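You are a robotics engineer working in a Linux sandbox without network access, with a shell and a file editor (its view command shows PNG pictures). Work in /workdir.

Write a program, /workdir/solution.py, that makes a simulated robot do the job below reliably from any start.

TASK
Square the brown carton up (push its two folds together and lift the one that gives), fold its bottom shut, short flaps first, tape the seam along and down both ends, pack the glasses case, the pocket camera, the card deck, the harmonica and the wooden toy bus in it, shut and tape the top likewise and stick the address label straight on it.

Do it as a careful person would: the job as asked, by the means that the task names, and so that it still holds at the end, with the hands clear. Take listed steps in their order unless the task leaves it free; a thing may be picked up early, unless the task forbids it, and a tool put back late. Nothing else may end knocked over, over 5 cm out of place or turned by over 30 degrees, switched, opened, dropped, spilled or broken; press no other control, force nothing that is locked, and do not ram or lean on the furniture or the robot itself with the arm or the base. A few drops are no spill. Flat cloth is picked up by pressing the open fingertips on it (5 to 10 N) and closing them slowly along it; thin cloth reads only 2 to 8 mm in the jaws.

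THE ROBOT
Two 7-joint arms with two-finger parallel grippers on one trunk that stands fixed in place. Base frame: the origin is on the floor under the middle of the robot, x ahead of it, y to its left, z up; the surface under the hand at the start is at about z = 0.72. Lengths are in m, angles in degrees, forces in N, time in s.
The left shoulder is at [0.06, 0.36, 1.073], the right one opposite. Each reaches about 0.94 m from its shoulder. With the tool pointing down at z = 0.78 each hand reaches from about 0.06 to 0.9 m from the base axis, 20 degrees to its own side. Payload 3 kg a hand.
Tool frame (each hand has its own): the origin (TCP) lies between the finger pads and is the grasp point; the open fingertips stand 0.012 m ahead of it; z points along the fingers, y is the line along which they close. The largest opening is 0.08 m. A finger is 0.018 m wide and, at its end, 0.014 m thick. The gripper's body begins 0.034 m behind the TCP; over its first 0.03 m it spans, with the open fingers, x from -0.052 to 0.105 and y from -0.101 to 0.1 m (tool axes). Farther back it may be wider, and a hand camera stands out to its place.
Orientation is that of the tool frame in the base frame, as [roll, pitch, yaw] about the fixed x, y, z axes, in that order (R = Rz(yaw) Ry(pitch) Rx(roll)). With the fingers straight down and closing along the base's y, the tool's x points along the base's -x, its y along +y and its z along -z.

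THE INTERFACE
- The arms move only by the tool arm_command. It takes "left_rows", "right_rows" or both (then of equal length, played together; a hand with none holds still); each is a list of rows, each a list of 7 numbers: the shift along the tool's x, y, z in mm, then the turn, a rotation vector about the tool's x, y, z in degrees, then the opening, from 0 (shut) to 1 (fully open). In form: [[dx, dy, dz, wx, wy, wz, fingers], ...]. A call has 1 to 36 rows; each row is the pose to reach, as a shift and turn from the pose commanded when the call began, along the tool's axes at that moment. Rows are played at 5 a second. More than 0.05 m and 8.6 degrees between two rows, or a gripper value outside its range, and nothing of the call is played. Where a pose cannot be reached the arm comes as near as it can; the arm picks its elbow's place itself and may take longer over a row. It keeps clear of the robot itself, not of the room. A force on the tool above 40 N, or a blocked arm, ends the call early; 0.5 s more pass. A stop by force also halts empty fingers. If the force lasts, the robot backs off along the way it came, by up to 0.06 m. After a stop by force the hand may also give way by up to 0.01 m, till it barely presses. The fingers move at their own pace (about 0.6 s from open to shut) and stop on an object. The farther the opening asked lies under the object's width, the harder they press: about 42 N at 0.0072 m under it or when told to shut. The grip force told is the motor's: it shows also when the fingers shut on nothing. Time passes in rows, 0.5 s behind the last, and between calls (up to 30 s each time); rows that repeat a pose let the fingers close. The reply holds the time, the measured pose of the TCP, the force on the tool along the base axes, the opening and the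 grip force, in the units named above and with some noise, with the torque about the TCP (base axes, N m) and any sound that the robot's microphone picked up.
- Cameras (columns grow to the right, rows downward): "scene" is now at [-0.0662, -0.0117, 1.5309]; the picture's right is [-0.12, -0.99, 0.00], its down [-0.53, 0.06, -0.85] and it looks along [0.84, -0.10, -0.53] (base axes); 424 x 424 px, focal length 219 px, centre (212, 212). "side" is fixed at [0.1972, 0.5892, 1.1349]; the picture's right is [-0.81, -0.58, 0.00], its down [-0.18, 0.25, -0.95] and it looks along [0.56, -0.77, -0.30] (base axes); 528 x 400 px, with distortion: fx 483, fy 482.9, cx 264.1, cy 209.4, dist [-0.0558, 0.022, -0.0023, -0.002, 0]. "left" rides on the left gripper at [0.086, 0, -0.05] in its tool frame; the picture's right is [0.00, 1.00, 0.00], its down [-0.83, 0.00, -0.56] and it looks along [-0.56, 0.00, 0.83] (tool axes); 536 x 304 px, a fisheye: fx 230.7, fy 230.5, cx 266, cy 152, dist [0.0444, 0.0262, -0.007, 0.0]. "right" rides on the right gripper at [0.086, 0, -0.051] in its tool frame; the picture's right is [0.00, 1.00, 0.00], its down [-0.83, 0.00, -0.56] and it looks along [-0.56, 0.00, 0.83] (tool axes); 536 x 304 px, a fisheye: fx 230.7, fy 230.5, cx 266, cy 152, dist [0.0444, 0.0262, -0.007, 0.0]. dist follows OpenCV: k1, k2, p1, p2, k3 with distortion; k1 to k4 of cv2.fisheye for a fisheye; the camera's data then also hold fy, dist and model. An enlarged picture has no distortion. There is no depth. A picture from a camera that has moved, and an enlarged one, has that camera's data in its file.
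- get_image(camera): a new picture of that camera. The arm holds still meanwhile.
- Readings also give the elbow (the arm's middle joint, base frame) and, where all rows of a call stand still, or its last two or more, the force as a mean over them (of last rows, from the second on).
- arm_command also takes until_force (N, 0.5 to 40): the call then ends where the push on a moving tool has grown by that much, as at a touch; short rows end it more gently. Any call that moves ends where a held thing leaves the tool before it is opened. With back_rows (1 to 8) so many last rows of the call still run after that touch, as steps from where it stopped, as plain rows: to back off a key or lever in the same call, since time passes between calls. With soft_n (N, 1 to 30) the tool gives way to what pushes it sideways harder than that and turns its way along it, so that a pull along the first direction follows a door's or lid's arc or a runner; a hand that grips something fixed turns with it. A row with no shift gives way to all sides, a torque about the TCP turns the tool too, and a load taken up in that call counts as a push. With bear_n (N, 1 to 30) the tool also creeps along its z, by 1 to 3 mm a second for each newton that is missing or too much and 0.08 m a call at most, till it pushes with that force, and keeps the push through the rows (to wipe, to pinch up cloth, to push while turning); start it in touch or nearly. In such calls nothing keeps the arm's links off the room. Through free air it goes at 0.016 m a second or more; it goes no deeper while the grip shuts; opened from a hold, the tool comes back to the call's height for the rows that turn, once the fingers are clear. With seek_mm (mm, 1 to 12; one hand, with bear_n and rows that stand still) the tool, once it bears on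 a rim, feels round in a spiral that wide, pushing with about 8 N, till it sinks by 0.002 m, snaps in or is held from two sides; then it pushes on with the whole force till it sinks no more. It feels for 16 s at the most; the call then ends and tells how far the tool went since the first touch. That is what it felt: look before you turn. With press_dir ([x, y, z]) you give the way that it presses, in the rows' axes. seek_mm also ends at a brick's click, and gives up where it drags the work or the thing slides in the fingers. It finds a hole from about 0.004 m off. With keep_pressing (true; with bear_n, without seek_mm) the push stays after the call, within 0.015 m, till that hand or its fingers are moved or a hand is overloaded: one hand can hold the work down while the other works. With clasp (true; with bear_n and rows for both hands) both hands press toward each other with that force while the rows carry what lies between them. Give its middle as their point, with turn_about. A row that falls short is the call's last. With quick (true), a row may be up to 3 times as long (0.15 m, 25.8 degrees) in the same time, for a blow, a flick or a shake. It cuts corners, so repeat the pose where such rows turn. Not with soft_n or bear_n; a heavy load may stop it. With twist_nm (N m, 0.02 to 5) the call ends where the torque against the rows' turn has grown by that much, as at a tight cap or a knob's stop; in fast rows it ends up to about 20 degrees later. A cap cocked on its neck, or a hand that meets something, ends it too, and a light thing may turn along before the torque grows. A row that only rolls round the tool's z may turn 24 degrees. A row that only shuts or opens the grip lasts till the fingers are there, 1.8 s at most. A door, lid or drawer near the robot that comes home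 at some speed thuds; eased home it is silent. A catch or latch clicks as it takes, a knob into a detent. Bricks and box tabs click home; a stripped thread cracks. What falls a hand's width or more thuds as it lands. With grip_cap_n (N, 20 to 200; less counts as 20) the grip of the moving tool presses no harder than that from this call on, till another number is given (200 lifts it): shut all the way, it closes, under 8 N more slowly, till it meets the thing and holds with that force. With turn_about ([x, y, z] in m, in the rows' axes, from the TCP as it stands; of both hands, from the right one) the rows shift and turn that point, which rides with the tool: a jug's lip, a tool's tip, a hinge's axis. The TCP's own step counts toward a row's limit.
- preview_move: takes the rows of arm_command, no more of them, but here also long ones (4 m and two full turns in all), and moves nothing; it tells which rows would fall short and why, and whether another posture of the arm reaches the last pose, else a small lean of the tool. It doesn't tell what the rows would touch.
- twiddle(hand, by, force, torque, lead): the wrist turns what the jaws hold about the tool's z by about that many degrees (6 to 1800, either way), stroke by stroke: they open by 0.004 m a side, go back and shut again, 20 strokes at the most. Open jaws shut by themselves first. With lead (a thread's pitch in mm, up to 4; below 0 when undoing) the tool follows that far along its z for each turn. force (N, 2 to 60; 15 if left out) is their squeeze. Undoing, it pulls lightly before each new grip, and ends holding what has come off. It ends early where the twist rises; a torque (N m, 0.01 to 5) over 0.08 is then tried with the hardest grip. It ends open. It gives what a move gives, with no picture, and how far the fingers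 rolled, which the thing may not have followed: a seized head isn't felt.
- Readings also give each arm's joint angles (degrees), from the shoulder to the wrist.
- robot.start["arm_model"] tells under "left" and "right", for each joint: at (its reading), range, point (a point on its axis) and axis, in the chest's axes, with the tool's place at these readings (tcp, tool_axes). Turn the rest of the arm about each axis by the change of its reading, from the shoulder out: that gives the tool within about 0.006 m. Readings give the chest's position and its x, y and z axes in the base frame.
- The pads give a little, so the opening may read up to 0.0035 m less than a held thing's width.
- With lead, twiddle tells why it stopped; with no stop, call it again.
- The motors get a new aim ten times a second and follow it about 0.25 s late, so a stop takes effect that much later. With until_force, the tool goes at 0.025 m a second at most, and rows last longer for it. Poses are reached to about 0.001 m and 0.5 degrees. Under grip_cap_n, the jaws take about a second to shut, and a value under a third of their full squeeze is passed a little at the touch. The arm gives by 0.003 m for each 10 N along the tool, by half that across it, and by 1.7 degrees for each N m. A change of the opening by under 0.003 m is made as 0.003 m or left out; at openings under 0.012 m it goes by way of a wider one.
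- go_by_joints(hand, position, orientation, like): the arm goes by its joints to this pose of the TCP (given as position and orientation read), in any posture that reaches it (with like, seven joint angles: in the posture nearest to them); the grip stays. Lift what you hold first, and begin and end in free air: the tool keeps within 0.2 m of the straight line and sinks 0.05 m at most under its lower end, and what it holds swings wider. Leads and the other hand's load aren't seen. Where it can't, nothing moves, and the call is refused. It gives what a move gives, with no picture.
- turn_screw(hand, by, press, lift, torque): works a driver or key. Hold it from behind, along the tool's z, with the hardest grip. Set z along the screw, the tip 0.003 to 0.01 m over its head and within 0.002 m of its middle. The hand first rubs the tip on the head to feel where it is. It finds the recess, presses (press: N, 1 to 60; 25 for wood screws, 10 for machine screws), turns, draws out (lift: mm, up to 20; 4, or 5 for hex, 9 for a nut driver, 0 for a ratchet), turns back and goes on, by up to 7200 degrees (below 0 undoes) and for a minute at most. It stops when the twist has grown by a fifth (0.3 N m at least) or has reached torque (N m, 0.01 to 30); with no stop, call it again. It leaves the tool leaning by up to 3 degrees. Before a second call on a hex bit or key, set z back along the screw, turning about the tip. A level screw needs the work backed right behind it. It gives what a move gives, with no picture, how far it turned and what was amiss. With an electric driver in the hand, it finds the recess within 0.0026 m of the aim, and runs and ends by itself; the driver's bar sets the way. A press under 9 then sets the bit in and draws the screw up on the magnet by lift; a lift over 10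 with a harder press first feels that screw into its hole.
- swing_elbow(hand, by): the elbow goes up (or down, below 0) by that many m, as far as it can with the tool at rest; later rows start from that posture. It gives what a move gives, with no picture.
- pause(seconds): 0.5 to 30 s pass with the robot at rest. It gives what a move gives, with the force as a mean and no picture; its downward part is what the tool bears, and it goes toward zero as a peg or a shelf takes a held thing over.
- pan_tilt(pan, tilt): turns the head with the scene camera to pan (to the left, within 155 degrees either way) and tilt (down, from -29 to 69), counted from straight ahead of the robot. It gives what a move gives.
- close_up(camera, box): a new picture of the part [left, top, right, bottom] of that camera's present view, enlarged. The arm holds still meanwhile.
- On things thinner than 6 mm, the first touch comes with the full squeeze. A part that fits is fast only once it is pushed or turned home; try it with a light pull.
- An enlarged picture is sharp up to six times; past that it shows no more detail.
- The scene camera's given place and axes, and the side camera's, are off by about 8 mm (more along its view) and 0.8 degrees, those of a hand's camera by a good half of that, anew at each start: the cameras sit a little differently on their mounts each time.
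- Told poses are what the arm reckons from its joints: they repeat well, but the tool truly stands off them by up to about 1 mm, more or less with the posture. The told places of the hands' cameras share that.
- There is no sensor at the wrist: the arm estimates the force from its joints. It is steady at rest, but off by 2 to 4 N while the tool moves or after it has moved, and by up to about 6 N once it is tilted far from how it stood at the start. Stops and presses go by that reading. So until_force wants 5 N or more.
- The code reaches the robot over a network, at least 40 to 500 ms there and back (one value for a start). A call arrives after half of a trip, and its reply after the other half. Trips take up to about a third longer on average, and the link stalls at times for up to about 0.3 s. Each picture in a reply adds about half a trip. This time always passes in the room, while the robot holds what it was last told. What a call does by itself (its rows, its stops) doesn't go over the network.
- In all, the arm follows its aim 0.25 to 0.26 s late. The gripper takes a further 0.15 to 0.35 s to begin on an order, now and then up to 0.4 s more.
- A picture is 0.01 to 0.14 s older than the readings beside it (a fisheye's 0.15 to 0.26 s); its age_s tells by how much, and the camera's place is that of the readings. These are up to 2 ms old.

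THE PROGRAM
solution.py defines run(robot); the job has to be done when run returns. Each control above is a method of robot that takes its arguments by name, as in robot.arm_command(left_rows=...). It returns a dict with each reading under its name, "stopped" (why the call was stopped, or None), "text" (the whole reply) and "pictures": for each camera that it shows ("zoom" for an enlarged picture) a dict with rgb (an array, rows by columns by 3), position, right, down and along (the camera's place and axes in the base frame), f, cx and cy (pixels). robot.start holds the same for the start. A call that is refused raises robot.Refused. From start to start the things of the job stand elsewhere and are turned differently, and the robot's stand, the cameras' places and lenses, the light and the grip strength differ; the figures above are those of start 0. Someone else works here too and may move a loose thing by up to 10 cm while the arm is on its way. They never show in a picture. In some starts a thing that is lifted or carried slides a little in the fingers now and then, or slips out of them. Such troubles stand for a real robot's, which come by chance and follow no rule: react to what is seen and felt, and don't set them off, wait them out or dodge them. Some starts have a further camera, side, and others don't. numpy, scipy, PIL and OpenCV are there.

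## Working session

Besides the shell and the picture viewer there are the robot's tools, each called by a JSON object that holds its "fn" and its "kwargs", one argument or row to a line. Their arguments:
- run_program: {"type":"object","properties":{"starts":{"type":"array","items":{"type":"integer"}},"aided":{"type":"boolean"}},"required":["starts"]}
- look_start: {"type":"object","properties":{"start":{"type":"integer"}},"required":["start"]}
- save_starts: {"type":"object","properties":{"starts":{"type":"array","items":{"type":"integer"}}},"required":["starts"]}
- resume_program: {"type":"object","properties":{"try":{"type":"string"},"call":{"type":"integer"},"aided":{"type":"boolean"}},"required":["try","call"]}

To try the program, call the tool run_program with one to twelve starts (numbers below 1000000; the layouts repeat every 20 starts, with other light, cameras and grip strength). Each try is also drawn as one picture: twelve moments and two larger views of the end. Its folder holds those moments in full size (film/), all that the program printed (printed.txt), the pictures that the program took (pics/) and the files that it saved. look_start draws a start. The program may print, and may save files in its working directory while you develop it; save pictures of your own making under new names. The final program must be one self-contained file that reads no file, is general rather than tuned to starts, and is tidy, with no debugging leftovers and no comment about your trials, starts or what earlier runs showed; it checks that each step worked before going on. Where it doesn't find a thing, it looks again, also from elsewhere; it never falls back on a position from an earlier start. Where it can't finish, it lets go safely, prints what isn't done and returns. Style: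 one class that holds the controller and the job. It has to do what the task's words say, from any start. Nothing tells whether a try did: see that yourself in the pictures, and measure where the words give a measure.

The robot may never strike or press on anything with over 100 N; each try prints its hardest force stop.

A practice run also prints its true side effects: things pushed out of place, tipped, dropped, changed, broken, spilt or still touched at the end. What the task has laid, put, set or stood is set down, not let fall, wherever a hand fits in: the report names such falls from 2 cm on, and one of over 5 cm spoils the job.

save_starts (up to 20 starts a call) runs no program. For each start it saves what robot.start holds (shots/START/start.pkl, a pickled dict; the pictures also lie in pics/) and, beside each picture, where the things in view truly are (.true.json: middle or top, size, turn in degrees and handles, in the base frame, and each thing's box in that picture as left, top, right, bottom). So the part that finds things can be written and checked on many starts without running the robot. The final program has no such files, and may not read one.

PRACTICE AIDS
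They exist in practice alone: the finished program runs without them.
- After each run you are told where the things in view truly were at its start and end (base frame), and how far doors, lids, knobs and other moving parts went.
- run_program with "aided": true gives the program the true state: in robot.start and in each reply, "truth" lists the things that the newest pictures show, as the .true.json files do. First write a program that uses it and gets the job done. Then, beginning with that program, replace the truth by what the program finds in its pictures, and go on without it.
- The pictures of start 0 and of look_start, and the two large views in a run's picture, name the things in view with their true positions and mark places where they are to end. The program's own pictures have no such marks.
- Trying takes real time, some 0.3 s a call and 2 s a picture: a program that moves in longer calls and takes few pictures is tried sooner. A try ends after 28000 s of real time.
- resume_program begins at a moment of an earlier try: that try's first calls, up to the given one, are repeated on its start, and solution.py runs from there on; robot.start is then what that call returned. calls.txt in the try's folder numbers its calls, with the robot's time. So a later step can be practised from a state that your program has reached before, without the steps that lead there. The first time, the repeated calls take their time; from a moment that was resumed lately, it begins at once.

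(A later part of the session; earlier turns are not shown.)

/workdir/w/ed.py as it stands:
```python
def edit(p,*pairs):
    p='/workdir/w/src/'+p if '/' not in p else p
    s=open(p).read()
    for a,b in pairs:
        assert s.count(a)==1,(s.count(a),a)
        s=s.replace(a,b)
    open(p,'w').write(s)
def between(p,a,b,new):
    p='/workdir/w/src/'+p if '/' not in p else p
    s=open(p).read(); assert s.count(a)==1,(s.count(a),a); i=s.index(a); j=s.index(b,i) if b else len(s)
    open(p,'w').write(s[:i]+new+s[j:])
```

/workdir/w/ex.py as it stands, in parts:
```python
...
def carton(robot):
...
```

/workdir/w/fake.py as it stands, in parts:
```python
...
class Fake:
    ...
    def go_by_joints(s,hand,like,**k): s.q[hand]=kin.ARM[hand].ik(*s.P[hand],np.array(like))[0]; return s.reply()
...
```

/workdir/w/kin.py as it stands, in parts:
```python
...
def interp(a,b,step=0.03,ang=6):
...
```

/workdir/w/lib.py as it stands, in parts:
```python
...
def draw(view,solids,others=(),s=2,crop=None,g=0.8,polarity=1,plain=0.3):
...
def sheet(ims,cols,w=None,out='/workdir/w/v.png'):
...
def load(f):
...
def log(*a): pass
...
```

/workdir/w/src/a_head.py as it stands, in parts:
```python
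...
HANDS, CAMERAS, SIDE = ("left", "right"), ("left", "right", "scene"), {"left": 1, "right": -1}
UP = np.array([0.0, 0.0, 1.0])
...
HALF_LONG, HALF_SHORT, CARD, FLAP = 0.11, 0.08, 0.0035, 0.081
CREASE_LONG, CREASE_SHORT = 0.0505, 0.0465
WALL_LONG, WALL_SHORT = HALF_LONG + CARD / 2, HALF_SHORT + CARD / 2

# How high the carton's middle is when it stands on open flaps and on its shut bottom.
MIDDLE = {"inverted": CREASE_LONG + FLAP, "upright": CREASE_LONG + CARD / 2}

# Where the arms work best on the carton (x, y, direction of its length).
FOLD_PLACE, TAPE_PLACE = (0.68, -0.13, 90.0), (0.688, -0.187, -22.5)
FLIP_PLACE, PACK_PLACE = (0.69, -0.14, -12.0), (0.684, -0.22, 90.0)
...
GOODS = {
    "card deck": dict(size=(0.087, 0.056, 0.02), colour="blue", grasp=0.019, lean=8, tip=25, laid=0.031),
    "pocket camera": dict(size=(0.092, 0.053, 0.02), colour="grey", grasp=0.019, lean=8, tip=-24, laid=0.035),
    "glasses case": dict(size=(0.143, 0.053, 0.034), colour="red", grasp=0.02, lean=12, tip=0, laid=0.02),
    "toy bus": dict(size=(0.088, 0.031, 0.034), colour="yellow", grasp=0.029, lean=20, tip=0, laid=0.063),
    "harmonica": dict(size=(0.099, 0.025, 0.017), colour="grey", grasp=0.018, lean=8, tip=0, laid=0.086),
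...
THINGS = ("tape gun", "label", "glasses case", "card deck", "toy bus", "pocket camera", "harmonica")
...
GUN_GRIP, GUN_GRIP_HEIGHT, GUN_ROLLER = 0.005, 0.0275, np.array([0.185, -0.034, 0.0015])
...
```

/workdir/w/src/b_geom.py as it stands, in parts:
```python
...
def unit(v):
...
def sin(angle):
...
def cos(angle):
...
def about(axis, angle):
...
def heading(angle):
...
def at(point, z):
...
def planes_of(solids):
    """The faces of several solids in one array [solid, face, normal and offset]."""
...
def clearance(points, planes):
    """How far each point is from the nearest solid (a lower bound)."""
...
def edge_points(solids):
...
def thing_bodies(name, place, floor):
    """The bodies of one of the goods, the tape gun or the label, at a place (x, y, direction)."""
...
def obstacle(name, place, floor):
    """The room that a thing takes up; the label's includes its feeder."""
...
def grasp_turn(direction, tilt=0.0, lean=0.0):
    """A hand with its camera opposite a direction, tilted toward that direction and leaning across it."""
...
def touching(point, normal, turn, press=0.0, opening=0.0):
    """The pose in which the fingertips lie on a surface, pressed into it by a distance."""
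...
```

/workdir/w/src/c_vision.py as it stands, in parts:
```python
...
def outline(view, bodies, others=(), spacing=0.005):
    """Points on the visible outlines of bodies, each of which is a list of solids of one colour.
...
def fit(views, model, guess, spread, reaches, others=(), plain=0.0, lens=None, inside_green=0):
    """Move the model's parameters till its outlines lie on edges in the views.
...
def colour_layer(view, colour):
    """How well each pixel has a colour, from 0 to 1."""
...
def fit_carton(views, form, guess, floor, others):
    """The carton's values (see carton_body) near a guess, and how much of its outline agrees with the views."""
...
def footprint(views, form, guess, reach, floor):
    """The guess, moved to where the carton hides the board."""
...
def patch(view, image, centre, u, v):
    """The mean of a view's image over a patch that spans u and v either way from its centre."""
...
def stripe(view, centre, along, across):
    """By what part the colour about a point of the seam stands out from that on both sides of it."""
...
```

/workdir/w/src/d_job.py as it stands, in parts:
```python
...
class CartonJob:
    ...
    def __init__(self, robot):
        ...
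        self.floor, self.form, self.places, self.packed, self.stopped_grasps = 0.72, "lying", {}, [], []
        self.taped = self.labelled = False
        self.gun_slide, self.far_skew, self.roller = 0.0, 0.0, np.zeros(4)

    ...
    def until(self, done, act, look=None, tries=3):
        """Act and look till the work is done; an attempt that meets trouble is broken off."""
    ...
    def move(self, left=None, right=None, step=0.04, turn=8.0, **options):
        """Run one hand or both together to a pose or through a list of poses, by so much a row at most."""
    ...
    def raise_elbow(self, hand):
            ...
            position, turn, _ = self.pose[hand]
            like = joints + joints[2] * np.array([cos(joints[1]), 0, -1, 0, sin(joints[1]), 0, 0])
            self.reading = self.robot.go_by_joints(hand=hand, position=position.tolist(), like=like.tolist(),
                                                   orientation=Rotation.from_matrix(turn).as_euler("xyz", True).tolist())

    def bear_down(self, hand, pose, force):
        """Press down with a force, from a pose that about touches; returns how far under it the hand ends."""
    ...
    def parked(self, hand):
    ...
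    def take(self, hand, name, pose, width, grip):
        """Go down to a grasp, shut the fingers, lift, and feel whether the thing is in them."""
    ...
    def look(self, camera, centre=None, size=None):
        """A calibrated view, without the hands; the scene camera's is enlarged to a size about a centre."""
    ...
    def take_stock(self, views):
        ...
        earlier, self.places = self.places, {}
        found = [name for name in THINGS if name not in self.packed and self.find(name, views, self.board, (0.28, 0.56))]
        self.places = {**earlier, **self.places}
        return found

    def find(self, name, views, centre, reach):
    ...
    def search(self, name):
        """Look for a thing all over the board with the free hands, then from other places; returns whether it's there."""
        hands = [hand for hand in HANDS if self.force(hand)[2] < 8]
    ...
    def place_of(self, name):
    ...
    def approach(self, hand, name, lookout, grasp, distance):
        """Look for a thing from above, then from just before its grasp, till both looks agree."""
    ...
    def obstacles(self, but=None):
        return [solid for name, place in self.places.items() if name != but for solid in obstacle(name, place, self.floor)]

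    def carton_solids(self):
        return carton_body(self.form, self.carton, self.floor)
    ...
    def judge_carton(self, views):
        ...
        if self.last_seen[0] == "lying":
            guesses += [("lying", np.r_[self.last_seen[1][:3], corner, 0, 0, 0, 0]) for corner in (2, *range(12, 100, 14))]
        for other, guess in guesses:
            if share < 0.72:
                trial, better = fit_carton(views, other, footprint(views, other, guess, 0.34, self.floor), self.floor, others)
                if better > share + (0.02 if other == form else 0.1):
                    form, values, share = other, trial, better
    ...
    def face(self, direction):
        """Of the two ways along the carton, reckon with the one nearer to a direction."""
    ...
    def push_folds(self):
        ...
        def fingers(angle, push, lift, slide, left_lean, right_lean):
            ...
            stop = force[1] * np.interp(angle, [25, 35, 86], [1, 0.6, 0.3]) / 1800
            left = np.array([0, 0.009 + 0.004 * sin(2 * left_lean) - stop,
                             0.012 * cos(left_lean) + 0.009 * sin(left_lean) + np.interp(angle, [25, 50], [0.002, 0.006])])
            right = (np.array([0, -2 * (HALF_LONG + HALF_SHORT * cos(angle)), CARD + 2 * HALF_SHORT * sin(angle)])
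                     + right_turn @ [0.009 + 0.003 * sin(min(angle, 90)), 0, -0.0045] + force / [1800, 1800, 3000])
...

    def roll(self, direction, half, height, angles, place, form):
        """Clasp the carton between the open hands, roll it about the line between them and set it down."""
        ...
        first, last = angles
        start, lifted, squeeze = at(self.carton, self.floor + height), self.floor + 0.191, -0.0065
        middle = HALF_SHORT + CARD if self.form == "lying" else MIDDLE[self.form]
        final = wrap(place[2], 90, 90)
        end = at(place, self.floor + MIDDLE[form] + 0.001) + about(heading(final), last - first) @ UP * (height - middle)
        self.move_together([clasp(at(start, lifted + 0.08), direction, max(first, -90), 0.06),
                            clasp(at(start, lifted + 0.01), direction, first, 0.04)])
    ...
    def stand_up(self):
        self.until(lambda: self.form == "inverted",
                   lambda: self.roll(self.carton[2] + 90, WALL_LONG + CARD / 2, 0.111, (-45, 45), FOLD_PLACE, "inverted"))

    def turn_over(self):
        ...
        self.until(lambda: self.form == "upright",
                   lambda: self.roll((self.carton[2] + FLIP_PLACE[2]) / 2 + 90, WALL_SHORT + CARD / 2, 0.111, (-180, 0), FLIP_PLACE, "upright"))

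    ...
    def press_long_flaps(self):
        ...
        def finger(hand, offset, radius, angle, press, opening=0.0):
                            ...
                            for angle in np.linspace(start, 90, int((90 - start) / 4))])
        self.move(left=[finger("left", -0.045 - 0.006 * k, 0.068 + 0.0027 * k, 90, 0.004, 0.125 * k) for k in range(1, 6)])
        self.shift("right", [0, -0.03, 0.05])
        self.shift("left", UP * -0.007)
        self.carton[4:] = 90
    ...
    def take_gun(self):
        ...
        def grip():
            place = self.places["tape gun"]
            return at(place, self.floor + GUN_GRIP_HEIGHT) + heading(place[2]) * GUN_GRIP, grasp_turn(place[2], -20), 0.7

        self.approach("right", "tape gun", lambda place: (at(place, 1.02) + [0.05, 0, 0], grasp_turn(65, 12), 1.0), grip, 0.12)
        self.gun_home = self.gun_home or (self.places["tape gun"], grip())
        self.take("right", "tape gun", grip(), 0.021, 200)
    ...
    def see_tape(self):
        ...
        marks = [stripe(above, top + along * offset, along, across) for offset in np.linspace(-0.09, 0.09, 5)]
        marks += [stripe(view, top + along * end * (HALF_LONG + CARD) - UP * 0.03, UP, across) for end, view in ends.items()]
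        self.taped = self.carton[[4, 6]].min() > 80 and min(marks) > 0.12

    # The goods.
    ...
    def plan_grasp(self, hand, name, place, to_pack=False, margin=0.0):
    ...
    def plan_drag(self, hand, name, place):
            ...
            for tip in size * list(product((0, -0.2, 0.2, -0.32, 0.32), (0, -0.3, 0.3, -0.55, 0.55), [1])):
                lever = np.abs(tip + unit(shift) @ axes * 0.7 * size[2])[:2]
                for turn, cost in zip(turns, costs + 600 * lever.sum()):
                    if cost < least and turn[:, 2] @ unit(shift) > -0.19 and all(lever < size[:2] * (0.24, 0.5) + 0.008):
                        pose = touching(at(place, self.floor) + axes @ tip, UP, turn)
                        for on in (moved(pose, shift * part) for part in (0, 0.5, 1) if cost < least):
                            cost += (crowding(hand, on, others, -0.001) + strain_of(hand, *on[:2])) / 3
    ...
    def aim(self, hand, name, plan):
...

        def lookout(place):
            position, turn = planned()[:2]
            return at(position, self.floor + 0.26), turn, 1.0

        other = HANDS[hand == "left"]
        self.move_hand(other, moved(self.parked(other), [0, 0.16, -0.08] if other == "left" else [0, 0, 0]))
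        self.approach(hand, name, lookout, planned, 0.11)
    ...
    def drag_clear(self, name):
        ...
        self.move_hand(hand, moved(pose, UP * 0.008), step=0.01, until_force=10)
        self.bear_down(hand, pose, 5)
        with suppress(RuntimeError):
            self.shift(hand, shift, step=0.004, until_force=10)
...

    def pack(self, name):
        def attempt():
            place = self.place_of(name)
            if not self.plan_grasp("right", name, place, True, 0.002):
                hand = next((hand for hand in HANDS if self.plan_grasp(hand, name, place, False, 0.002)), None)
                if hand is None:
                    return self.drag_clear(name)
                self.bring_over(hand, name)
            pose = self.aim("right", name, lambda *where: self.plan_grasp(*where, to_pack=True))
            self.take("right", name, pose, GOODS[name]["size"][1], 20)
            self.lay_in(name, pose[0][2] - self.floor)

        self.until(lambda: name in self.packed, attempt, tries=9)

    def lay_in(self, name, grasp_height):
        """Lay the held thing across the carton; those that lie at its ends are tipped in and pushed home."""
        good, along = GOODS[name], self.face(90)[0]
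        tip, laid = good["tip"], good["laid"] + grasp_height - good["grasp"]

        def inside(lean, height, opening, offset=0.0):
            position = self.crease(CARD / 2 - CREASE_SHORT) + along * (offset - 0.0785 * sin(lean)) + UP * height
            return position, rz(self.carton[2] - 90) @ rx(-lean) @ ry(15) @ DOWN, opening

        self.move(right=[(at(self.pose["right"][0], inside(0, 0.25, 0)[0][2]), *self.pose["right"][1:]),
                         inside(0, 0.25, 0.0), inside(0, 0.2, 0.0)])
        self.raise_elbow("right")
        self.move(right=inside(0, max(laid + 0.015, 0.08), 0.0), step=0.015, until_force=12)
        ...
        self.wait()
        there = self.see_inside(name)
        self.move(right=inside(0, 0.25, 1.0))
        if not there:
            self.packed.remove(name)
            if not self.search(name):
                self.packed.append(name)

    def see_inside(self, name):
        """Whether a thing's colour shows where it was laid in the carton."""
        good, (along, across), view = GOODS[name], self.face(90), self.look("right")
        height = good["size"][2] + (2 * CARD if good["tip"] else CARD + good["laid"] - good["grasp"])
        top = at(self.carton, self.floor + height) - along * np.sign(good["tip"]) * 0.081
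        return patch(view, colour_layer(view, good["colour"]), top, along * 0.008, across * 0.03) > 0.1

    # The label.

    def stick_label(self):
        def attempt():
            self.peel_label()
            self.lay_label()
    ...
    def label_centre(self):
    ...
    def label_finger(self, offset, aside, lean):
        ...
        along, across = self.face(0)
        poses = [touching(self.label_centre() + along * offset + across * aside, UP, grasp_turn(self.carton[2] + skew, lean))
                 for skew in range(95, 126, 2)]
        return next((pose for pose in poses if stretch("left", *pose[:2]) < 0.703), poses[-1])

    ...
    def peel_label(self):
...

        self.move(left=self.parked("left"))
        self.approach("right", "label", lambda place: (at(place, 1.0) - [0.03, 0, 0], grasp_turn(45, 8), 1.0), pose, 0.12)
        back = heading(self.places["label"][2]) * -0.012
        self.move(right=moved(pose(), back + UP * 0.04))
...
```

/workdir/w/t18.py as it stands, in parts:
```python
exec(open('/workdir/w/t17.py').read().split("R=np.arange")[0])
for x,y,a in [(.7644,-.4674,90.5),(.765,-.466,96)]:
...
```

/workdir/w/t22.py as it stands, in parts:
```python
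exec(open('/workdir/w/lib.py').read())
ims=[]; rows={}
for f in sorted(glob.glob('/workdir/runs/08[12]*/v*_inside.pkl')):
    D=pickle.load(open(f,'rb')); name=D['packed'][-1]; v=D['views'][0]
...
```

View /workdir/w/v.png

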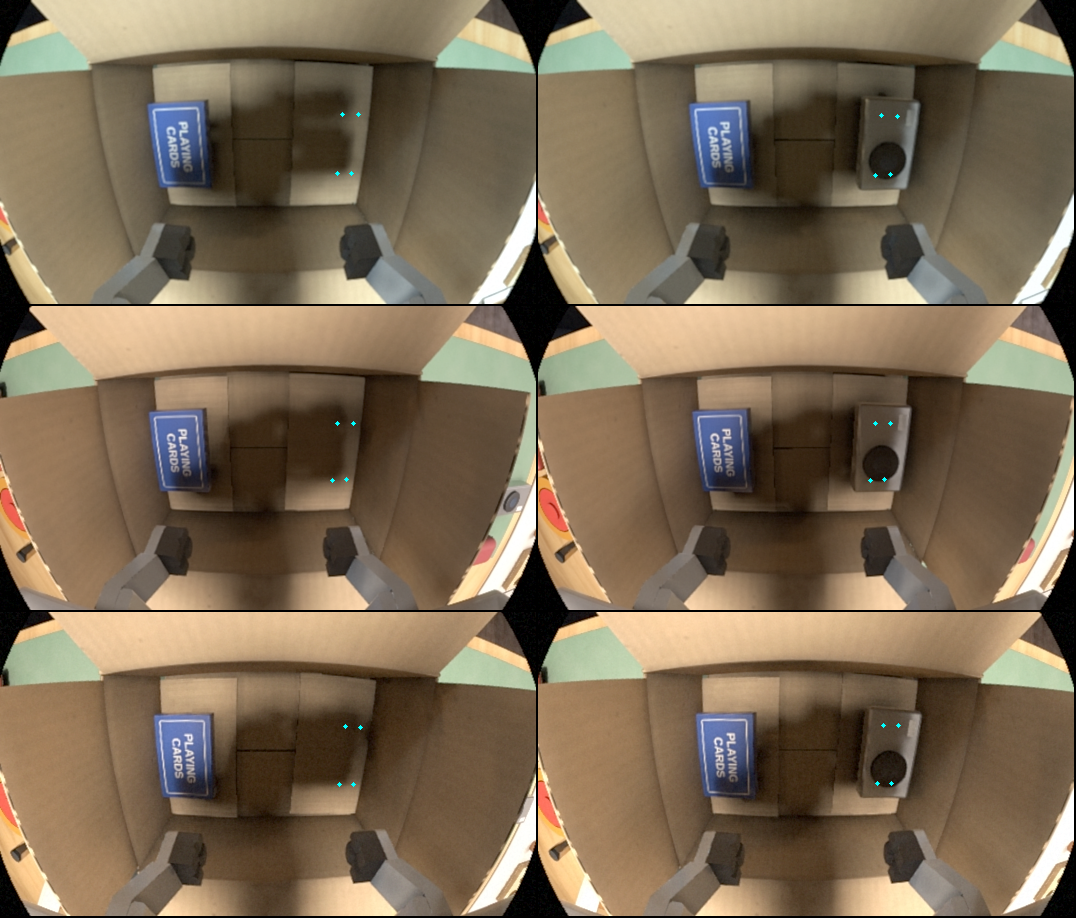

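```bash
cd /workdir; cat > w/t23.py <<'EOF'
exec(open('/workdir/w/lib.py').read())
order=list(GOODS); R={}
for d in sorted(glob.glob('/workdir/runs/08[125]*')):
    for f in sorted(glob.glob(d+'/v*_inside.pkl')):
        D=load(f); last=D['packed'][-1]; v=D['views'][0]
        along,across=heading(D['carton'][2]),heading(D['carton'][2]+90)
        for name in GOODS:
            if order.index(name)-order.index(last) in (0,1):
                good=GOODS[name]
                height = good["size"][2] + (2 * CARD if good["tip"] else CARD + good["laid"] - good["grasp"])
                top = at(D['carton'], D['floor'] + height) - along * np.sign(good["tip"]) * 0.081
                c=patch(v,v['rgb'],top,along*.008,across*.03)
                w=patch(v,v['rgb'],at(D['carton'],D['floor']+.07)-along*.11,UP*.015,across*.04)
                r=(c+1)/(w+1); r=np.log(r/r[0])
                R.setdefault((name,name==last),[]).append(r[1:])
for k,r in R.items():
    r=np.array(r); print(k,'green',r[:,0].min().round(2),r[:,0].max().round(2),'blue',r[:,1].min().round(2),r[:,1].max().round(2))
EOF
OMP_NUM_THREADS=1 python w/t23.py
```

```text
('card deck', True) green 0.32 0.39 blue 0.9 1.11
('pocket camera', False) green -0.18 -0.0 blue -0.55 -0.07
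('pocket camera', True) green -0.02 0.04 blue -0.05 0.09
('glasses case', False) green -0.27 -0.16 blue -0.82 -0.54
('glasses case', True) green -1.22 -1.04 blue -1.22 -1.07
('toy bus', False) green -1.21 -1.04 blue -1.25 -1.08
('toy bus', True) green -0.24 -0.18 blue -2.5 -2.13
('harmonica', False) green -0.24 -0.18 blue -2.52 -2.07
('harmonica', True) green -0.0 0.05 blue -0.07 0.1
```

```bash
cd /workdir; sed -i "s|w=patch(v,v\['rgb'\],.*|w=patch(v,v['rgb'],at(D['carton'],D['floor']+.007)+along*.045+across*float(sys.argv[1]),along*.004,across*.01)|" w/t23.py; for a in -0.06 0.06 0; do echo $a; OMP_NUM_THREADS=1 python w/t23.py $a | grep -E 'camera|harm'; done
```

```text
-0.06
('pocket camera', False) green -0.21 -0.03 blue -0.57 -0.1
('pocket camera', True) green -0.07 0.0 blue -0.11 0.03
('harmonica', False) green -0.28 -0.22 blue -2.6 -2.13
('harmonica', True) green -0.05 0.01 blue -0.12 0.06
0.06
('pocket camera', False) green -0.21 -0.02 blue -0.59 -0.07
('pocket camera', True) green -0.06 0.01 blue -0.1 0.05
('harmonica', False) green -0.29 -0.22 blue -2.56 -2.13
('harmonica', True) green -0.05 0.01 blue -0.1 0.07
0
('pocket camera', False) green 0.08 0.27 blue 0.31 0.67
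('pocket camera', True) green 0.22 0.35 blue 0.62 0.79
('harmonica', False) green -0.07 0.17 blue -2.32 -1.43
('harmonica', True) green 0.13 0.41 blue 0.11 0.82
```

```bash
cd /workdir; cat > w/t23.py <<'EOF'
exec(open('/workdir/w/lib.py').read())
order=list(GOODS); R={}; ims=[]
for d in sorted(glob.glob('/workdir/runs/08[125]*')):
    for f in sorted(glob.glob(d+'/v*_inside.pkl')):
        D=load(f); last=D['packed'][-1]; v=D['views'][0]
        along,across=heading(D['carton'][2]),heading(D['carton'][2]+90)
        for name in GOODS:
            if order.index(name)-order.index(last) in (0,1):
                good=GOODS[name]
                base = D['floor'] + (2 * CARD if good["tip"] else CARD + good["laid"] - good["grasp"])
                guess=np.r_[(at(D['carton'],0) - along * np.sign(good["tip"]) * 0.081)[:2],D['carton'][2]+90]
                place,share=fit([v],lambda p: thing_bodies(name,p,base),guess,(0.01,0.01,5),(0.01,0.006,0.004,0.0025),[],1.0)
                e=at(place-guess,0)
                R.setdefault((name,name==last),[]).append([share,e@along*1e3,e@across*1e3,place[2]-guess[2]])
                if d.endswith('start9'): ims.append(draw(v,thing_bodies(name,place,base),s=1)[30:250,100:440])
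for k,r in R.items():
    r=np.array(r); print(k,'share',np.sort(r[:,0]).round(2),'\n    off',r[:,1:].min(0).round(0),r[:,1:].max(0).round(0))
sheet(ims,3)
EOF
OMP_NUM_THREADS=1 python w/t23.py
```

```text
('card deck', True) share [0.62 0.64 0.64 0.67 0.67 0.7  0.7  0.72 0.72 0.72 0.73 0.77 0.8  0.97 0.98] 
    off [-3. -4. -2.] [3. 1. 4.]
('pocket camera', False) share [0.31 0.33 0.45 0.47 0.47 0.48 0.5  0.53 0.55 0.58 0.58 0.58 0.58 0.62 0.62] 
    off [-10.  -5.  -2.] [0. 3. 2.]
('pocket camera', True) share [0.91 0.94 0.94 0.95 0.95 0.95 0.97 0.97 0.97 0.97 0.98 0.98 0.98 0.98 1.  ] 
    off [-0. -2. -2.] [3. 3. 0.]
('glasses case', False) share [0.65 0.74 0.74 0.75 0.76 0.78 0.81 0.81 0.83 0.83 0.83 0.86 0.86 0.9  0.94] 
    off [-1.  1. -2.] [2. 8. 1.]
('glasses case', True) share [0.95 0.97 0.97 0.99 0.99 0.99 1.   1.   1.   1.   1.   1.   1.   1.   1.  ] 
    off [-3. -4. -1.] [3. 2. 1.]
('toy bus', False) share [0.45 0.45 0.46 0.48 0.48 0.5  0.5  0.5  0.52 0.52 0.55 0.57 0.57 0.61 0.66] 
    off [-6. -2. -1.] [6. 3. 2.]
('toy bus', True) share [0.98 0.98 0.98 1.   1.   1.   1.   1.   1.   1.   1.   1.   1.   1.  ] 
    off [-2. -2. -0.] [2. 4. 1.]
('harmonica', False) share [0.52 0.54 0.55 0.57 0.59 0.59 0.61 0.62 0.62 0.66 0.68 0.7  0.71 0.71] 
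    off [-2. -4. -1.] [2. 2. 1.]
('harmonica', True) share [0.55 0.89 0.91 0.91 0.91 0.91 0.95 0.96 0.96 0.98 1.   1.   1.  ] 
    off [-1. -4. -1.] [5. 4. 2.]
(666, 1026, 3)
```

View /workdir/w/v.png

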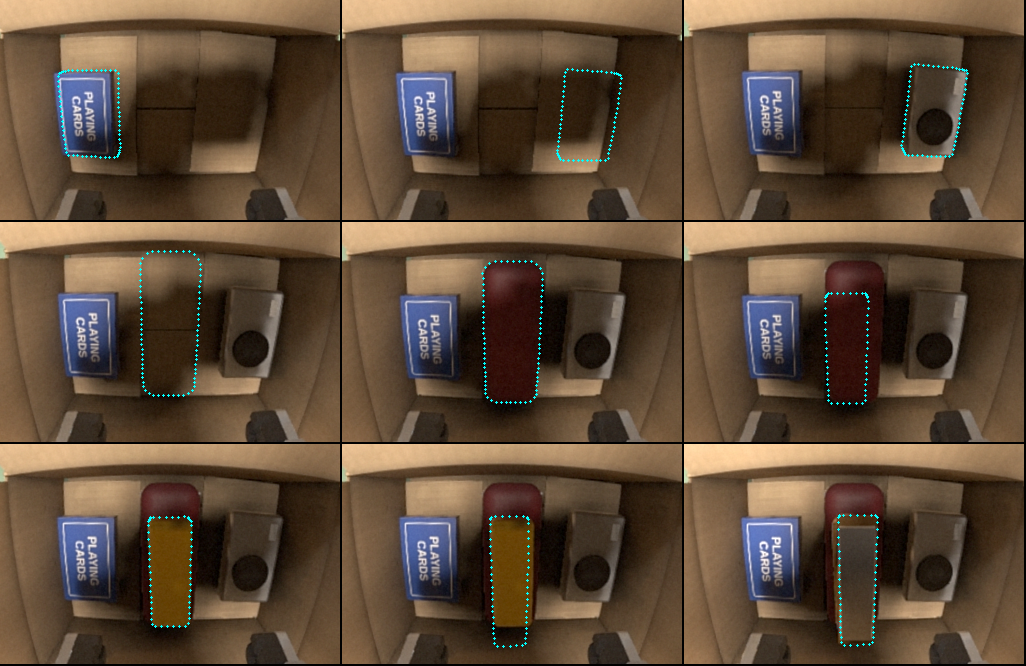

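```bash
cd /workdir; cat > /tmp/e1.py <<'EOF'
exec(open('/workdir/w/ed.py').read())
between('d_job.py','    def see_inside(self, name):','    # The label.','''    def see_inside(self, name):
        """Whether a thing shows where it was laid in the carton: by its colour or, if grey, by its outline."""
        good, (along, across), view = GOODS[name], self.face(90), self.look("right")
        base = self.floor + (2 * CARD if good["tip"] else CARD + good["laid"] - good["grasp"])
        top = at(self.carton, base + good["size"][2]) - along * np.sign(good["tip"]) * 0.081
        if patch(view, colour_layer(view, good["colour"]), top, along * 0.008, across * 0.03) > 0.1:
            return True
        _, share = fit([view], lambda place: thing_bodies(name, place, base), at(top, self.carton[2] + 90),
                       (0.01, 0.01, 5), (0.01, 0.006, 0.004, 0.0025), plain=1.0)
        return good["colour"] == "grey" and share > 0.78

''')
EOF
python /tmp/e1.py; awk 'length>120{print FILENAME": "FNR": "length}' w/src/*.py; python -m pyflakes --version 2>&1; which flake8 pylint ruff; cat w/mv.py; python w/mv.py runs/082_* | head -60
```

```text
w/src/d_job.py: 136: 121
w/src/d_job.py: 276: 121
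w/src/d_job.py: 287: 122
w/src/d_job.py: 324: 123
w/src/d_job.py: 359: 123
w/src/d_job.py: 362: 126
w/src/d_job.py: 401: 123
w/src/d_job.py: 451: 121
w/src/d_job.py: 470: 122
w/src/d_job.py: 475: 144
w/src/d_job.py: 587: 123
w/src/d_job.py: 633: 121
w/src/d_job.py: 635: 127
w/src/d_job.py: 722: 125
w/src/d_job.py: 787: 121
w/src/d_job.py: 925: 125
w/src/d_job.py: 944: 122
python3.13: No module named pyflakes
#!/usr/bin/env python
"""mv.py run dirs: where the truth shows a thing moved between two pictures with no take in between"""
import sys,re,numpy as np
for d in sys.argv[1:]:
    last={}; st=''; prev=''
    for l in open(d+'/log.txt'):
        if l.startswith('====='): st=l.split()[1]
        w=l.split()
        if len(w)>1 and w[0].isdigit() and 'get_image' not in l and 'close_up' not in l:
            prev=w[0]+' '+w[1]
        if 'TROUBLE' in l: print(d[5:],st,'  ',l.strip()[8:90])
        if len(w)>1 and w[1] in('set_down','lay_in') and 'cur' in dir(): last.pop(cur,None)
        m=re.match(r'\s+(?:NOT FOUND|found) ([a-z ]+) \[(.*?)\] ERR \[(.*?)\]',l)
        if m:
            n=m.group(1); p=np.array(m.group(2).split(),float)-np.array(m.group(3).split(),float)*[.001,.001,1]; cur=n
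            if n in last and np.linalg.norm(p[:2]-last[n][:2])>.012: print(d[5:],st,'MOVED',n,np.round(last[n],3),'->',np.round(p,3),'d=%.3f'%np.linalg.norm(p[:2]-last[n][:2]),'after',prev)
            last[n]=p
082_start10 6 MOVED toy bus [ 0.687 -0.457 90.02 ] -> [ 0.629 -0.45  85.025] d=0.058 after 103 approach:wait
082_start13 11    11 RuntimeError('no proper hold on the pocket camera')
082_start13 11 MOVED pocket camera [5.83000e-01 8.80000e-02 1.00013e+02] -> [5.8300e-01 3.0000e-03 9.7992e+01] d=0.085 after 305 settle:wait
082_start16 12    12 RuntimeError('stopped in row 5 (left hand): the held thing left the tool; the c
082_start18 6 MOVED toy bus [ 0.696 -0.456 88.98 ] -> [ 0.765 -0.466 90.953] d=0.070 after 104 approach:wait
082_start18 11    11 RuntimeError('stopped in row 9 (right hand): the held thing left the tool; the 
082_start18 11    11 RuntimeError('stopped in row 5 (right hand): the held thing left the tool; the 
082_start18 13    13 RuntimeError('no clear grasp on the toy bus')
082_start18 13    13 RuntimeError('no clear grasp on the toy bus')
082_start18 13    13 RuntimeError('no clear grasp on the toy bus')
082_start18 13    13 RuntimeError('no clear grasp on the toy bus')
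082_start18 13    13 RuntimeError('no clear grasp on the toy bus')
082_start18 13    13 RuntimeError('no clear grasp on the toy bus')
082_start18 13    13 RuntimeError(RuntimeError('no clear grasp on the toy bus'))
082_start21 11    11 RuntimeError("stopped in row 6 (left hand): the force on the tool changed by as
082_start21 11 MOVED pocket camera [ 0.77   0.195 90.007] -> [ 0.714  0.14  91.002] d=0.078 after 253 approach:wait
082_start21 11 MOVED harmonica [ 0.66   0.12  89.997] -> [ 0.647  0.123 76.976] d=0.013 after 269 approach:wait
082_start21 11    11 RuntimeError('no clear grasp on the pocket camera')
082_start4 13    13 RuntimeError('stopped in row 9 (right hand): the held thing left the tool; the 
082_start4 13    13 RuntimeError('stopped in row 3 (right hand): the arm was blocked (forearm on so
082_start4 14    14 RuntimeError('no proper hold on the harmonica')
082_start4 14 MOVED harmonica [ 0.674  0.12  88.968] -> [ 0.639  0.184 90.008] d=0.073 after 488 settle:wait
082_start6 6 MOVED toy bus [ 0.69  -0.462 89.981] -> [ 0.61  -0.488 91.969] d=0.084 after 103 approach:waitwhich: no flake8 in (/usr/local/sbin:/usr/local/bin:/usr/sbin:/usr/bin:/sbin:/bin)
which: no pylint in (/usr/local/sbin:/usr/local/bin:/usr/sbin:/usr/bin:/sbin:/bin)
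which: no ruff in (/usr/local/sbin:/usr/local/bin:/usr/sbin:/usr/bin:/sbin:/bin)
```

```bash
cd /workdir; cat > /tmp/e2.py <<'EOF'
exec(open('/workdir/w/ed.py').read())
edit('d_job.py',
('''        self.taped = self.labelled = False
''','''        self.taped = self.labelled = self.over_carton = False
'''),
('''            like = joints + joints[2] * np.array([cos(joints[1]), 0, -1, 0, sin(joints[1]), 0, 0])
            self.reading = self.robot.go_by_joints(hand=hand, position=position.tolist(), like=like.tolist(),
                                                   orientation=Rotation.from_matrix(turn).as_euler("xyz", True).tolist())
''','''            angles = Rotation.from_matrix(turn).as_euler("xyz", degrees=True)
            like = joints + joints[2] * np.array([cos(joints[1]), 0, -1, 0, sin(joints[1]), 0, 0])
            self.reading = self.robot.go_by_joints(hand=hand, position=position.tolist(),
                                                   orientation=angles.tolist(), like=like.tolist())
'''),
('''        found = [name for name in THINGS if name not in self.packed and self.find(name, views, self.board, (0.28, 0.56))]
''','''        found = [name for name in THINGS
                 if name not in self.packed and self.find(name, views, self.board, (0.28, 0.56))]
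'''),
('''"""Look for a thing all over the board with the free hands, then from other places; returns whether it's there."""''',
 '''"""Look all over the board with the free hands, then from other places; returns whether a thing is there."""'''),
('''        return [solid for name, place in self.places.items() if name != but for solid in obstacle(name, place, self.floor)]
''','''        return [solid for name, place in self.places.items() if name != but
                for solid in obstacle(name, place, self.floor)]
'''),
('''            guesses += [("lying", np.r_[self.last_seen[1][:3], corner, 0, 0, 0, 0]) for corner in (2, *range(12, 100, 14))]
''','''            guesses += [("lying", np.r_[self.last_seen[1][:3], corner, 0, 0, 0, 0])
                        for corner in (2, *range(12, 100, 14))]
'''),
('''                trial, better = fit_carton(views, other, footprint(views, other, guess, 0.34, self.floor), self.floor, others)
''','''                start = footprint(views, other, guess, 0.34, self.floor)
                trial, better = fit_carton(views, other, start, self.floor, others)
'''),
('''            left = np.array([0, 0.009 + 0.004 * sin(2 * left_lean) - stop,
                             0.012 * cos(left_lean) + 0.009 * sin(left_lean) + np.interp(angle, [25, 50], [0.002, 0.006])])
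''','''            clear = np.interp(angle, [25, 50], [0.002, 0.006])
            left = np.array([0, 0.009 + 0.004 * sin(2 * left_lean) - stop,
                             0.012 * cos(left_lean) + 0.009 * sin(left_lean) + clear])
'''),
('''        end = at(place, self.floor + MIDDLE[form] + 0.001) + about(heading(final), last - first) @ UP * (height - middle)
''','''        end = (at(place, self.floor + MIDDLE[form] + 0.001)
               + about(heading(final), last - first) @ UP * (CLASP_HEIGHT - middle))
'''),
('def roll(self, direction, half, height, angles, place, form):','def roll(self, direction, half, angles, place, form):'),
('at(self.carton, self.floor + height), self.floor + 0.191, -0.0065','at(self.carton, self.floor + CLASP_HEIGHT), self.floor + 0.191, -0.0065'),
('''                   lambda: self.roll(self.carton[2] + 90, WALL_LONG + CARD / 2, 0.111, (-45, 45), FOLD_PLACE, "inverted"))''',
 '''                   lambda: self.roll(self.carton[2] + 90, HALF_LONG + CARD, (-45, 45), FOLD_PLACE, "inverted"))'''),
('''                   lambda: self.roll((self.carton[2] + FLIP_PLACE[2]) / 2 + 90, WALL_SHORT + CARD / 2, 0.111, (-180, 0), FLIP_PLACE, "upright"))''',
 '''                   lambda: self.roll((self.carton[2] + FLIP_PLACE[2]) / 2 + 90, HALF_SHORT + CARD, (-180, 0),
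                                     FLIP_PLACE, "upright"))'''),
('''        self.move(left=[finger("left", -0.045 - 0.006 * k, 0.068 + 0.0027 * k, 90, 0.004, 0.125 * k) for k in range(1, 6)])
''','''        self.move(left=[finger("left", -0.045 - 0.006 * k, 0.068 + 0.0027 * k, 90, 0.004, 0.125 * k)
                        for k in range(1, 6)])
'''),
('''            return at(place, self.floor + GUN_GRIP_HEIGHT) + heading(place[2]) * GUN_GRIP, grasp_turn(place[2], -20), 0.7

        self.approach("right", "tape gun", lambda place: (at(place, 1.02) + [0.05, 0, 0], grasp_turn(65, 12), 1.0), grip, 0.12)
''','''            position = at(place, self.floor + GUN_GRIP_HEIGHT) + heading(place[2]) * GUN_GRIP
            return position, grasp_turn(place[2], -20), 0.7

        def lookout(place):
            return at(place, self.floor + 0.29) + [0.05, 0, 0], grasp_turn(65, 12), 1.0

        self.approach("right", "tape gun", lookout, grip, 0.12)
'''),
('''        marks += [stripe(view, top + along * end * (HALF_LONG + CARD) - UP * 0.03, UP, across) for end, view in ends.items()]
''','''        marks += [stripe(view, top + along * end * (HALF_LONG + CARD) - UP * 0.03, UP, across)
                  for end, view in ends.items()]
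'''),
('''        self.bear_down(hand, pose, 5)
''','''        self.bear_down(hand, pose, 5)
'''),
('''        poses = [touching(self.label_centre() + along * offset + across * aside, UP, grasp_turn(self.carton[2] + skew, lean))
                 for skew in range(95, 126, 2)]
''','''        point = self.label_centre() + along * offset + across * aside
        poses = [touching(point, UP, grasp_turn(self.carton[2] + skew, lean)) for skew in range(95, 126, 2)]
'''),
('''        self.move(left=self.parked("left"))
        self.approach("right", "label", lambda place: (at(place, 1.0) - [0.03, 0, 0], grasp_turn(45, 8), 1.0), pose, 0.12)
''','''        def lookout(place):
            return at(place, self.floor + 0.27) - [0.03, 0, 0], grasp_turn(45, 8), 1.0

        self.move(left=self.parked("left"))
        self.approach("right", "label", lookout, pose, 0.12)
'''),
('''        self.move(right=[(at(self.pose["right"][0], inside(0, 0.25, 0)[0][2]), *self.pose["right"][1:]),
                         inside(0, 0.25, 0.0), inside(0, 0.2, 0.0)])
''','''        self.move(right=[(at(self.pose["right"][0], inside(0, 0.25, 0)[0][2]), *self.pose["right"][1:]),
                         inside(0, 0.25, 0.0), inside(0, 0.2, 0.0)])
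'''),
)
between('d_job.py','    def pack(self, name):','    def lay_in(self, name, grasp_height):','''    def pack(self, name):
        def attempt():
            if self.over_carton and name not in self.places and not self.search(name):
                print("The %s left the fingers over the carton and is not on the board, so it is inside." % name)
                return self.packed.append(name)
            place = self.place_of(name)
            if not self.plan_grasp("right", name, place, True, 0.002):
                hand = next((hand for hand in HANDS if self.plan_grasp(hand, name, place, False, 0.002)), None)
                if hand is None:
                    return self.drag_clear(name)
                self.bring_over(hand, name)
            pose = self.aim("right", name, lambda *where: self.plan_grasp(*where, to_pack=True))
            self.take("right", name, pose, GOODS[name]["size"][1], 20)
            try:
                self.lay_in(name, pose[0][2] - self.floor)
            finally:
                self.over_carton = np.linalg.norm(self.pose["right"][0][:2] - self.carton[:2]) < 0.15

        self.over_carton = False
        self.until(lambda: name in self.packed, attempt, tries=9)

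''')
edit('d_job.py',
('''        there = self.see_inside(name)
        self.move(right=inside(0, 0.25, 1.0))
        if not there:
            self.packed.remove(name)
            if not self.search(name):
                self.packed.append(name)
''','''        if not self.see_inside(name):
            self.packed.remove(name)
        self.move(right=inside(0, 0.25, 1.0))
'''))
edit('a_head.py',('''MIDDLE = {"inverted": CREASE_LONG + FLAP, "upright": CREASE_LONG + CARD / 2}
''','''MIDDLE = {"inverted": CREASE_LONG + FLAP, "upright": CREASE_LONG + CARD / 2}
CLASP_HEIGHT = 0.111
'''),
("# How high the carton's middle is when it stands on open flaps and on its shut bottom.","# How high the carton's middle is when it stands on open flaps and on its shut bottom; how high it is clasped."))
EOF
python /tmp/e2.py; awk 'length>120{print FILENAME": "FNR": "$0}' w/src/*.py; grep -n "hold on\|def take" w/src/d_job.py
```

```text
w/src/d_job.py: 801:                     if cost < least and turn[:, 2] @ unit(shift) > -0.19 and all(lever < size[:2] * (0.24, 0.5) + 0.008):
170:    def take(self, hand, name, pose, width, grip):
180:            raise RuntimeError("no proper hold on the " + name)
274:    def take_stock(self, views):
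638:    def take_gun(self):
```

```bash
cd /workdir; cat > /tmp/e3.py <<'EOF'
exec(open('/workdir/w/ed.py').read())
edit('d_job.py',
('''                return self.packed.append(name)
            place = self.place_of(name)
''','''                return self.packed.append(name)
            self.over_carton, place = False, self.place_of(name)
'''),
('''                lever = np.abs(tip + unit(shift) @ axes * 0.7 * size[2])[:2]
                for turn, cost in zip(turns, costs + 600 * lever.sum()):
                    if cost < least and turn[:, 2] @ unit(shift) > -0.19 and all(lever < size[:2] * (0.24, 0.5) + 0.008):
''','''                lever = np.abs(tip + unit(shift) @ axes * 0.7 * size[2])[:2]
                steady = all(lever < size[:2] * (0.24, 0.5) + 0.008)
                for turn, cost in zip(turns, costs + 600 * lever.sum()):
                    if steady and cost < least and turn[:, 2] @ unit(shift) > -0.19:
'''))
EOF
python /tmp/e3.py; cat w/t17.py; OMP_NUM_THREADS=1 timeout 500 python w/t17.py 082_start9 13 "toy bus" 0.02
```

```text
"""feasibility map: t17.py run stage name [step]"""
exec(open('/workdir/w/lib.py').read())
D=pickle.load(open('/workdir/runs/%s/state_%02d.pkl'%(sys.argv[1],int(sys.argv[2])),'rb'))[1]; n=sys.argv[3]; step=float(sys.argv[4]) if len(sys.argv)>4 else .02
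j=CartonJob.__new__(CartonJob); j.__dict__.update(D); j.stopped_grasps=[]; p0=j.places[n].copy(); print(n,p0,j.carton[:3],j.board); t=time.process_time()
def code(p,depth=0):
    if j.plan_grasp('right',n,p,True,.002): return 'P'
    for h in HANDS:
        if j.plan_grasp(h,n,p,False,.002): return h[0]
    if depth>2: return 'X'
    for h in HANDS:
        d=j.plan_drag(h,n,p)
        if d: DR.append((np.round(p,3),h,np.round(d[3][:2],3),np.round(split_turn(h,d[1])),np.round((d[0]-at(p,j.floor)),3))); return 'd'+code(p+d[3],depth+1)
    return 'X'
R=np.arange(-.1,.101,step); DR=[]
for dx in R[::-1]:
    row='%.3f '%(p0[0]+dx)
    for dy in R[::-1]:
        p=p0+[dx,dy,0]; pts=edge_points(obstacle(n,p,j.floor))
        off=np.any(np.abs((pts-at(j.board,0))@rz(j.board[2]))[:,:2].max(0)>j.board[3:]/2+.01)
        row+='%-4s'%('' if np.hypot(dx,dy)>.1001 else '#' if clearance(pts,j.surroundings(n)).min()<.002 else '~' if off else code(p))
    print(row,flush=True)
print('      '+''.join('%-4d'%round((p0[1]+dy)*100) for dy in R[::-1]),'%.0fs'%(time.process_time()-t))
for d in DR[:int(sys.argv[5]) if len(sys.argv)>5 else 0]: print(*d)
toy bus [ 0.6912 -0.4486 89.6588] [ 0.6877 -0.2222 92.5544] [ 0.7311 -0.1941 -0.0776  0.3769  0.9358]
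0.791                     #                       
0.771         #   #   #   #   #   #   #           
0.751     #   dr  dP  dP  dr  dP  #   #   #       
0.731     #   dr  dP  dP  dP  dP  #   #   #       
0.711     #   r   r   r   r   r   #   #   #       
0.691 #   #   r   r   r   P   P   P   #   #   #   
0.671     #   r   r   r   P   P   P   P   #       
0.651     #   r   r   P   P   P   P   P   P       
0.631     #   r   r   P   P   P   P   P   P       
0.611         r   r   P   P   P   P   P           
0.591                     P                       
      -35 -37 -39 -41 -43 -45 -47 -49 -51 -53 -55  147s
```

```bash
cd /workdir; cat > w/t24.py <<'EOF'
src=open('/workdir/w/t17.py').read().split('R=np.arange')[0]; exec(src); DR=[]
for x,yaw in ((.69,90),(.66,80),(.72,100),(.69,70),(.64,110)):
    for y in np.arange(-.34,-.42,-.001):
        p=np.array([x,y,yaw])
        if clearance(edge_points(obstacle(n,p,j.floor)),planes_of(j.carton_solids())).min()>-.0005 and y<-.36: break
    print(p,code(p))
EOF
OMP_NUM_THREADS=1 timeout 500 python w/t24.py 082_start9 13 "toy bus"; python w/mk.py; rm -rf /tmp/src_086; cp -r w/src /tmp/src_086
```

```text
toy bus [ 0.6912 -0.4486 89.6588] [ 0.6877 -0.2222 92.5544] [ 0.7311 -0.1941 -0.0776  0.3769  0.9358]
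[ 0.69 -0.36 90.  ] r
[ 0.66  -0.361 80.   ] r
[  0.72   -0.361 100.   ] X
[ 0.69  -0.363 70.   ] r
[  0.64   -0.362 110.   ] r
```

```bash
cd /workdir; python w/mk.py; tail -c 300 solution.py; grep -c "" solution.py; grep -n "^TRUE=" solution.py; ls /tmp/src_086
```

```text
a); PATCHES.append(r); return r
def fit_carton(*a):
    r = _fit_carton(*a); SHARES.append(r[1]); return r
def calibrate(*a):
    r = _calibrate(*a); log('   calibration share %.2f' % r[-1]); return r
def run(robot):
    try: Dev(robot).run()
    except Exception: log(traceback.format_exc()); raise
1842
1715:TRUE=['']; FIRST=0; LAST=99; CALLS=0
a_head.py
b_geom.py
c_vision.py
d_job.py
```

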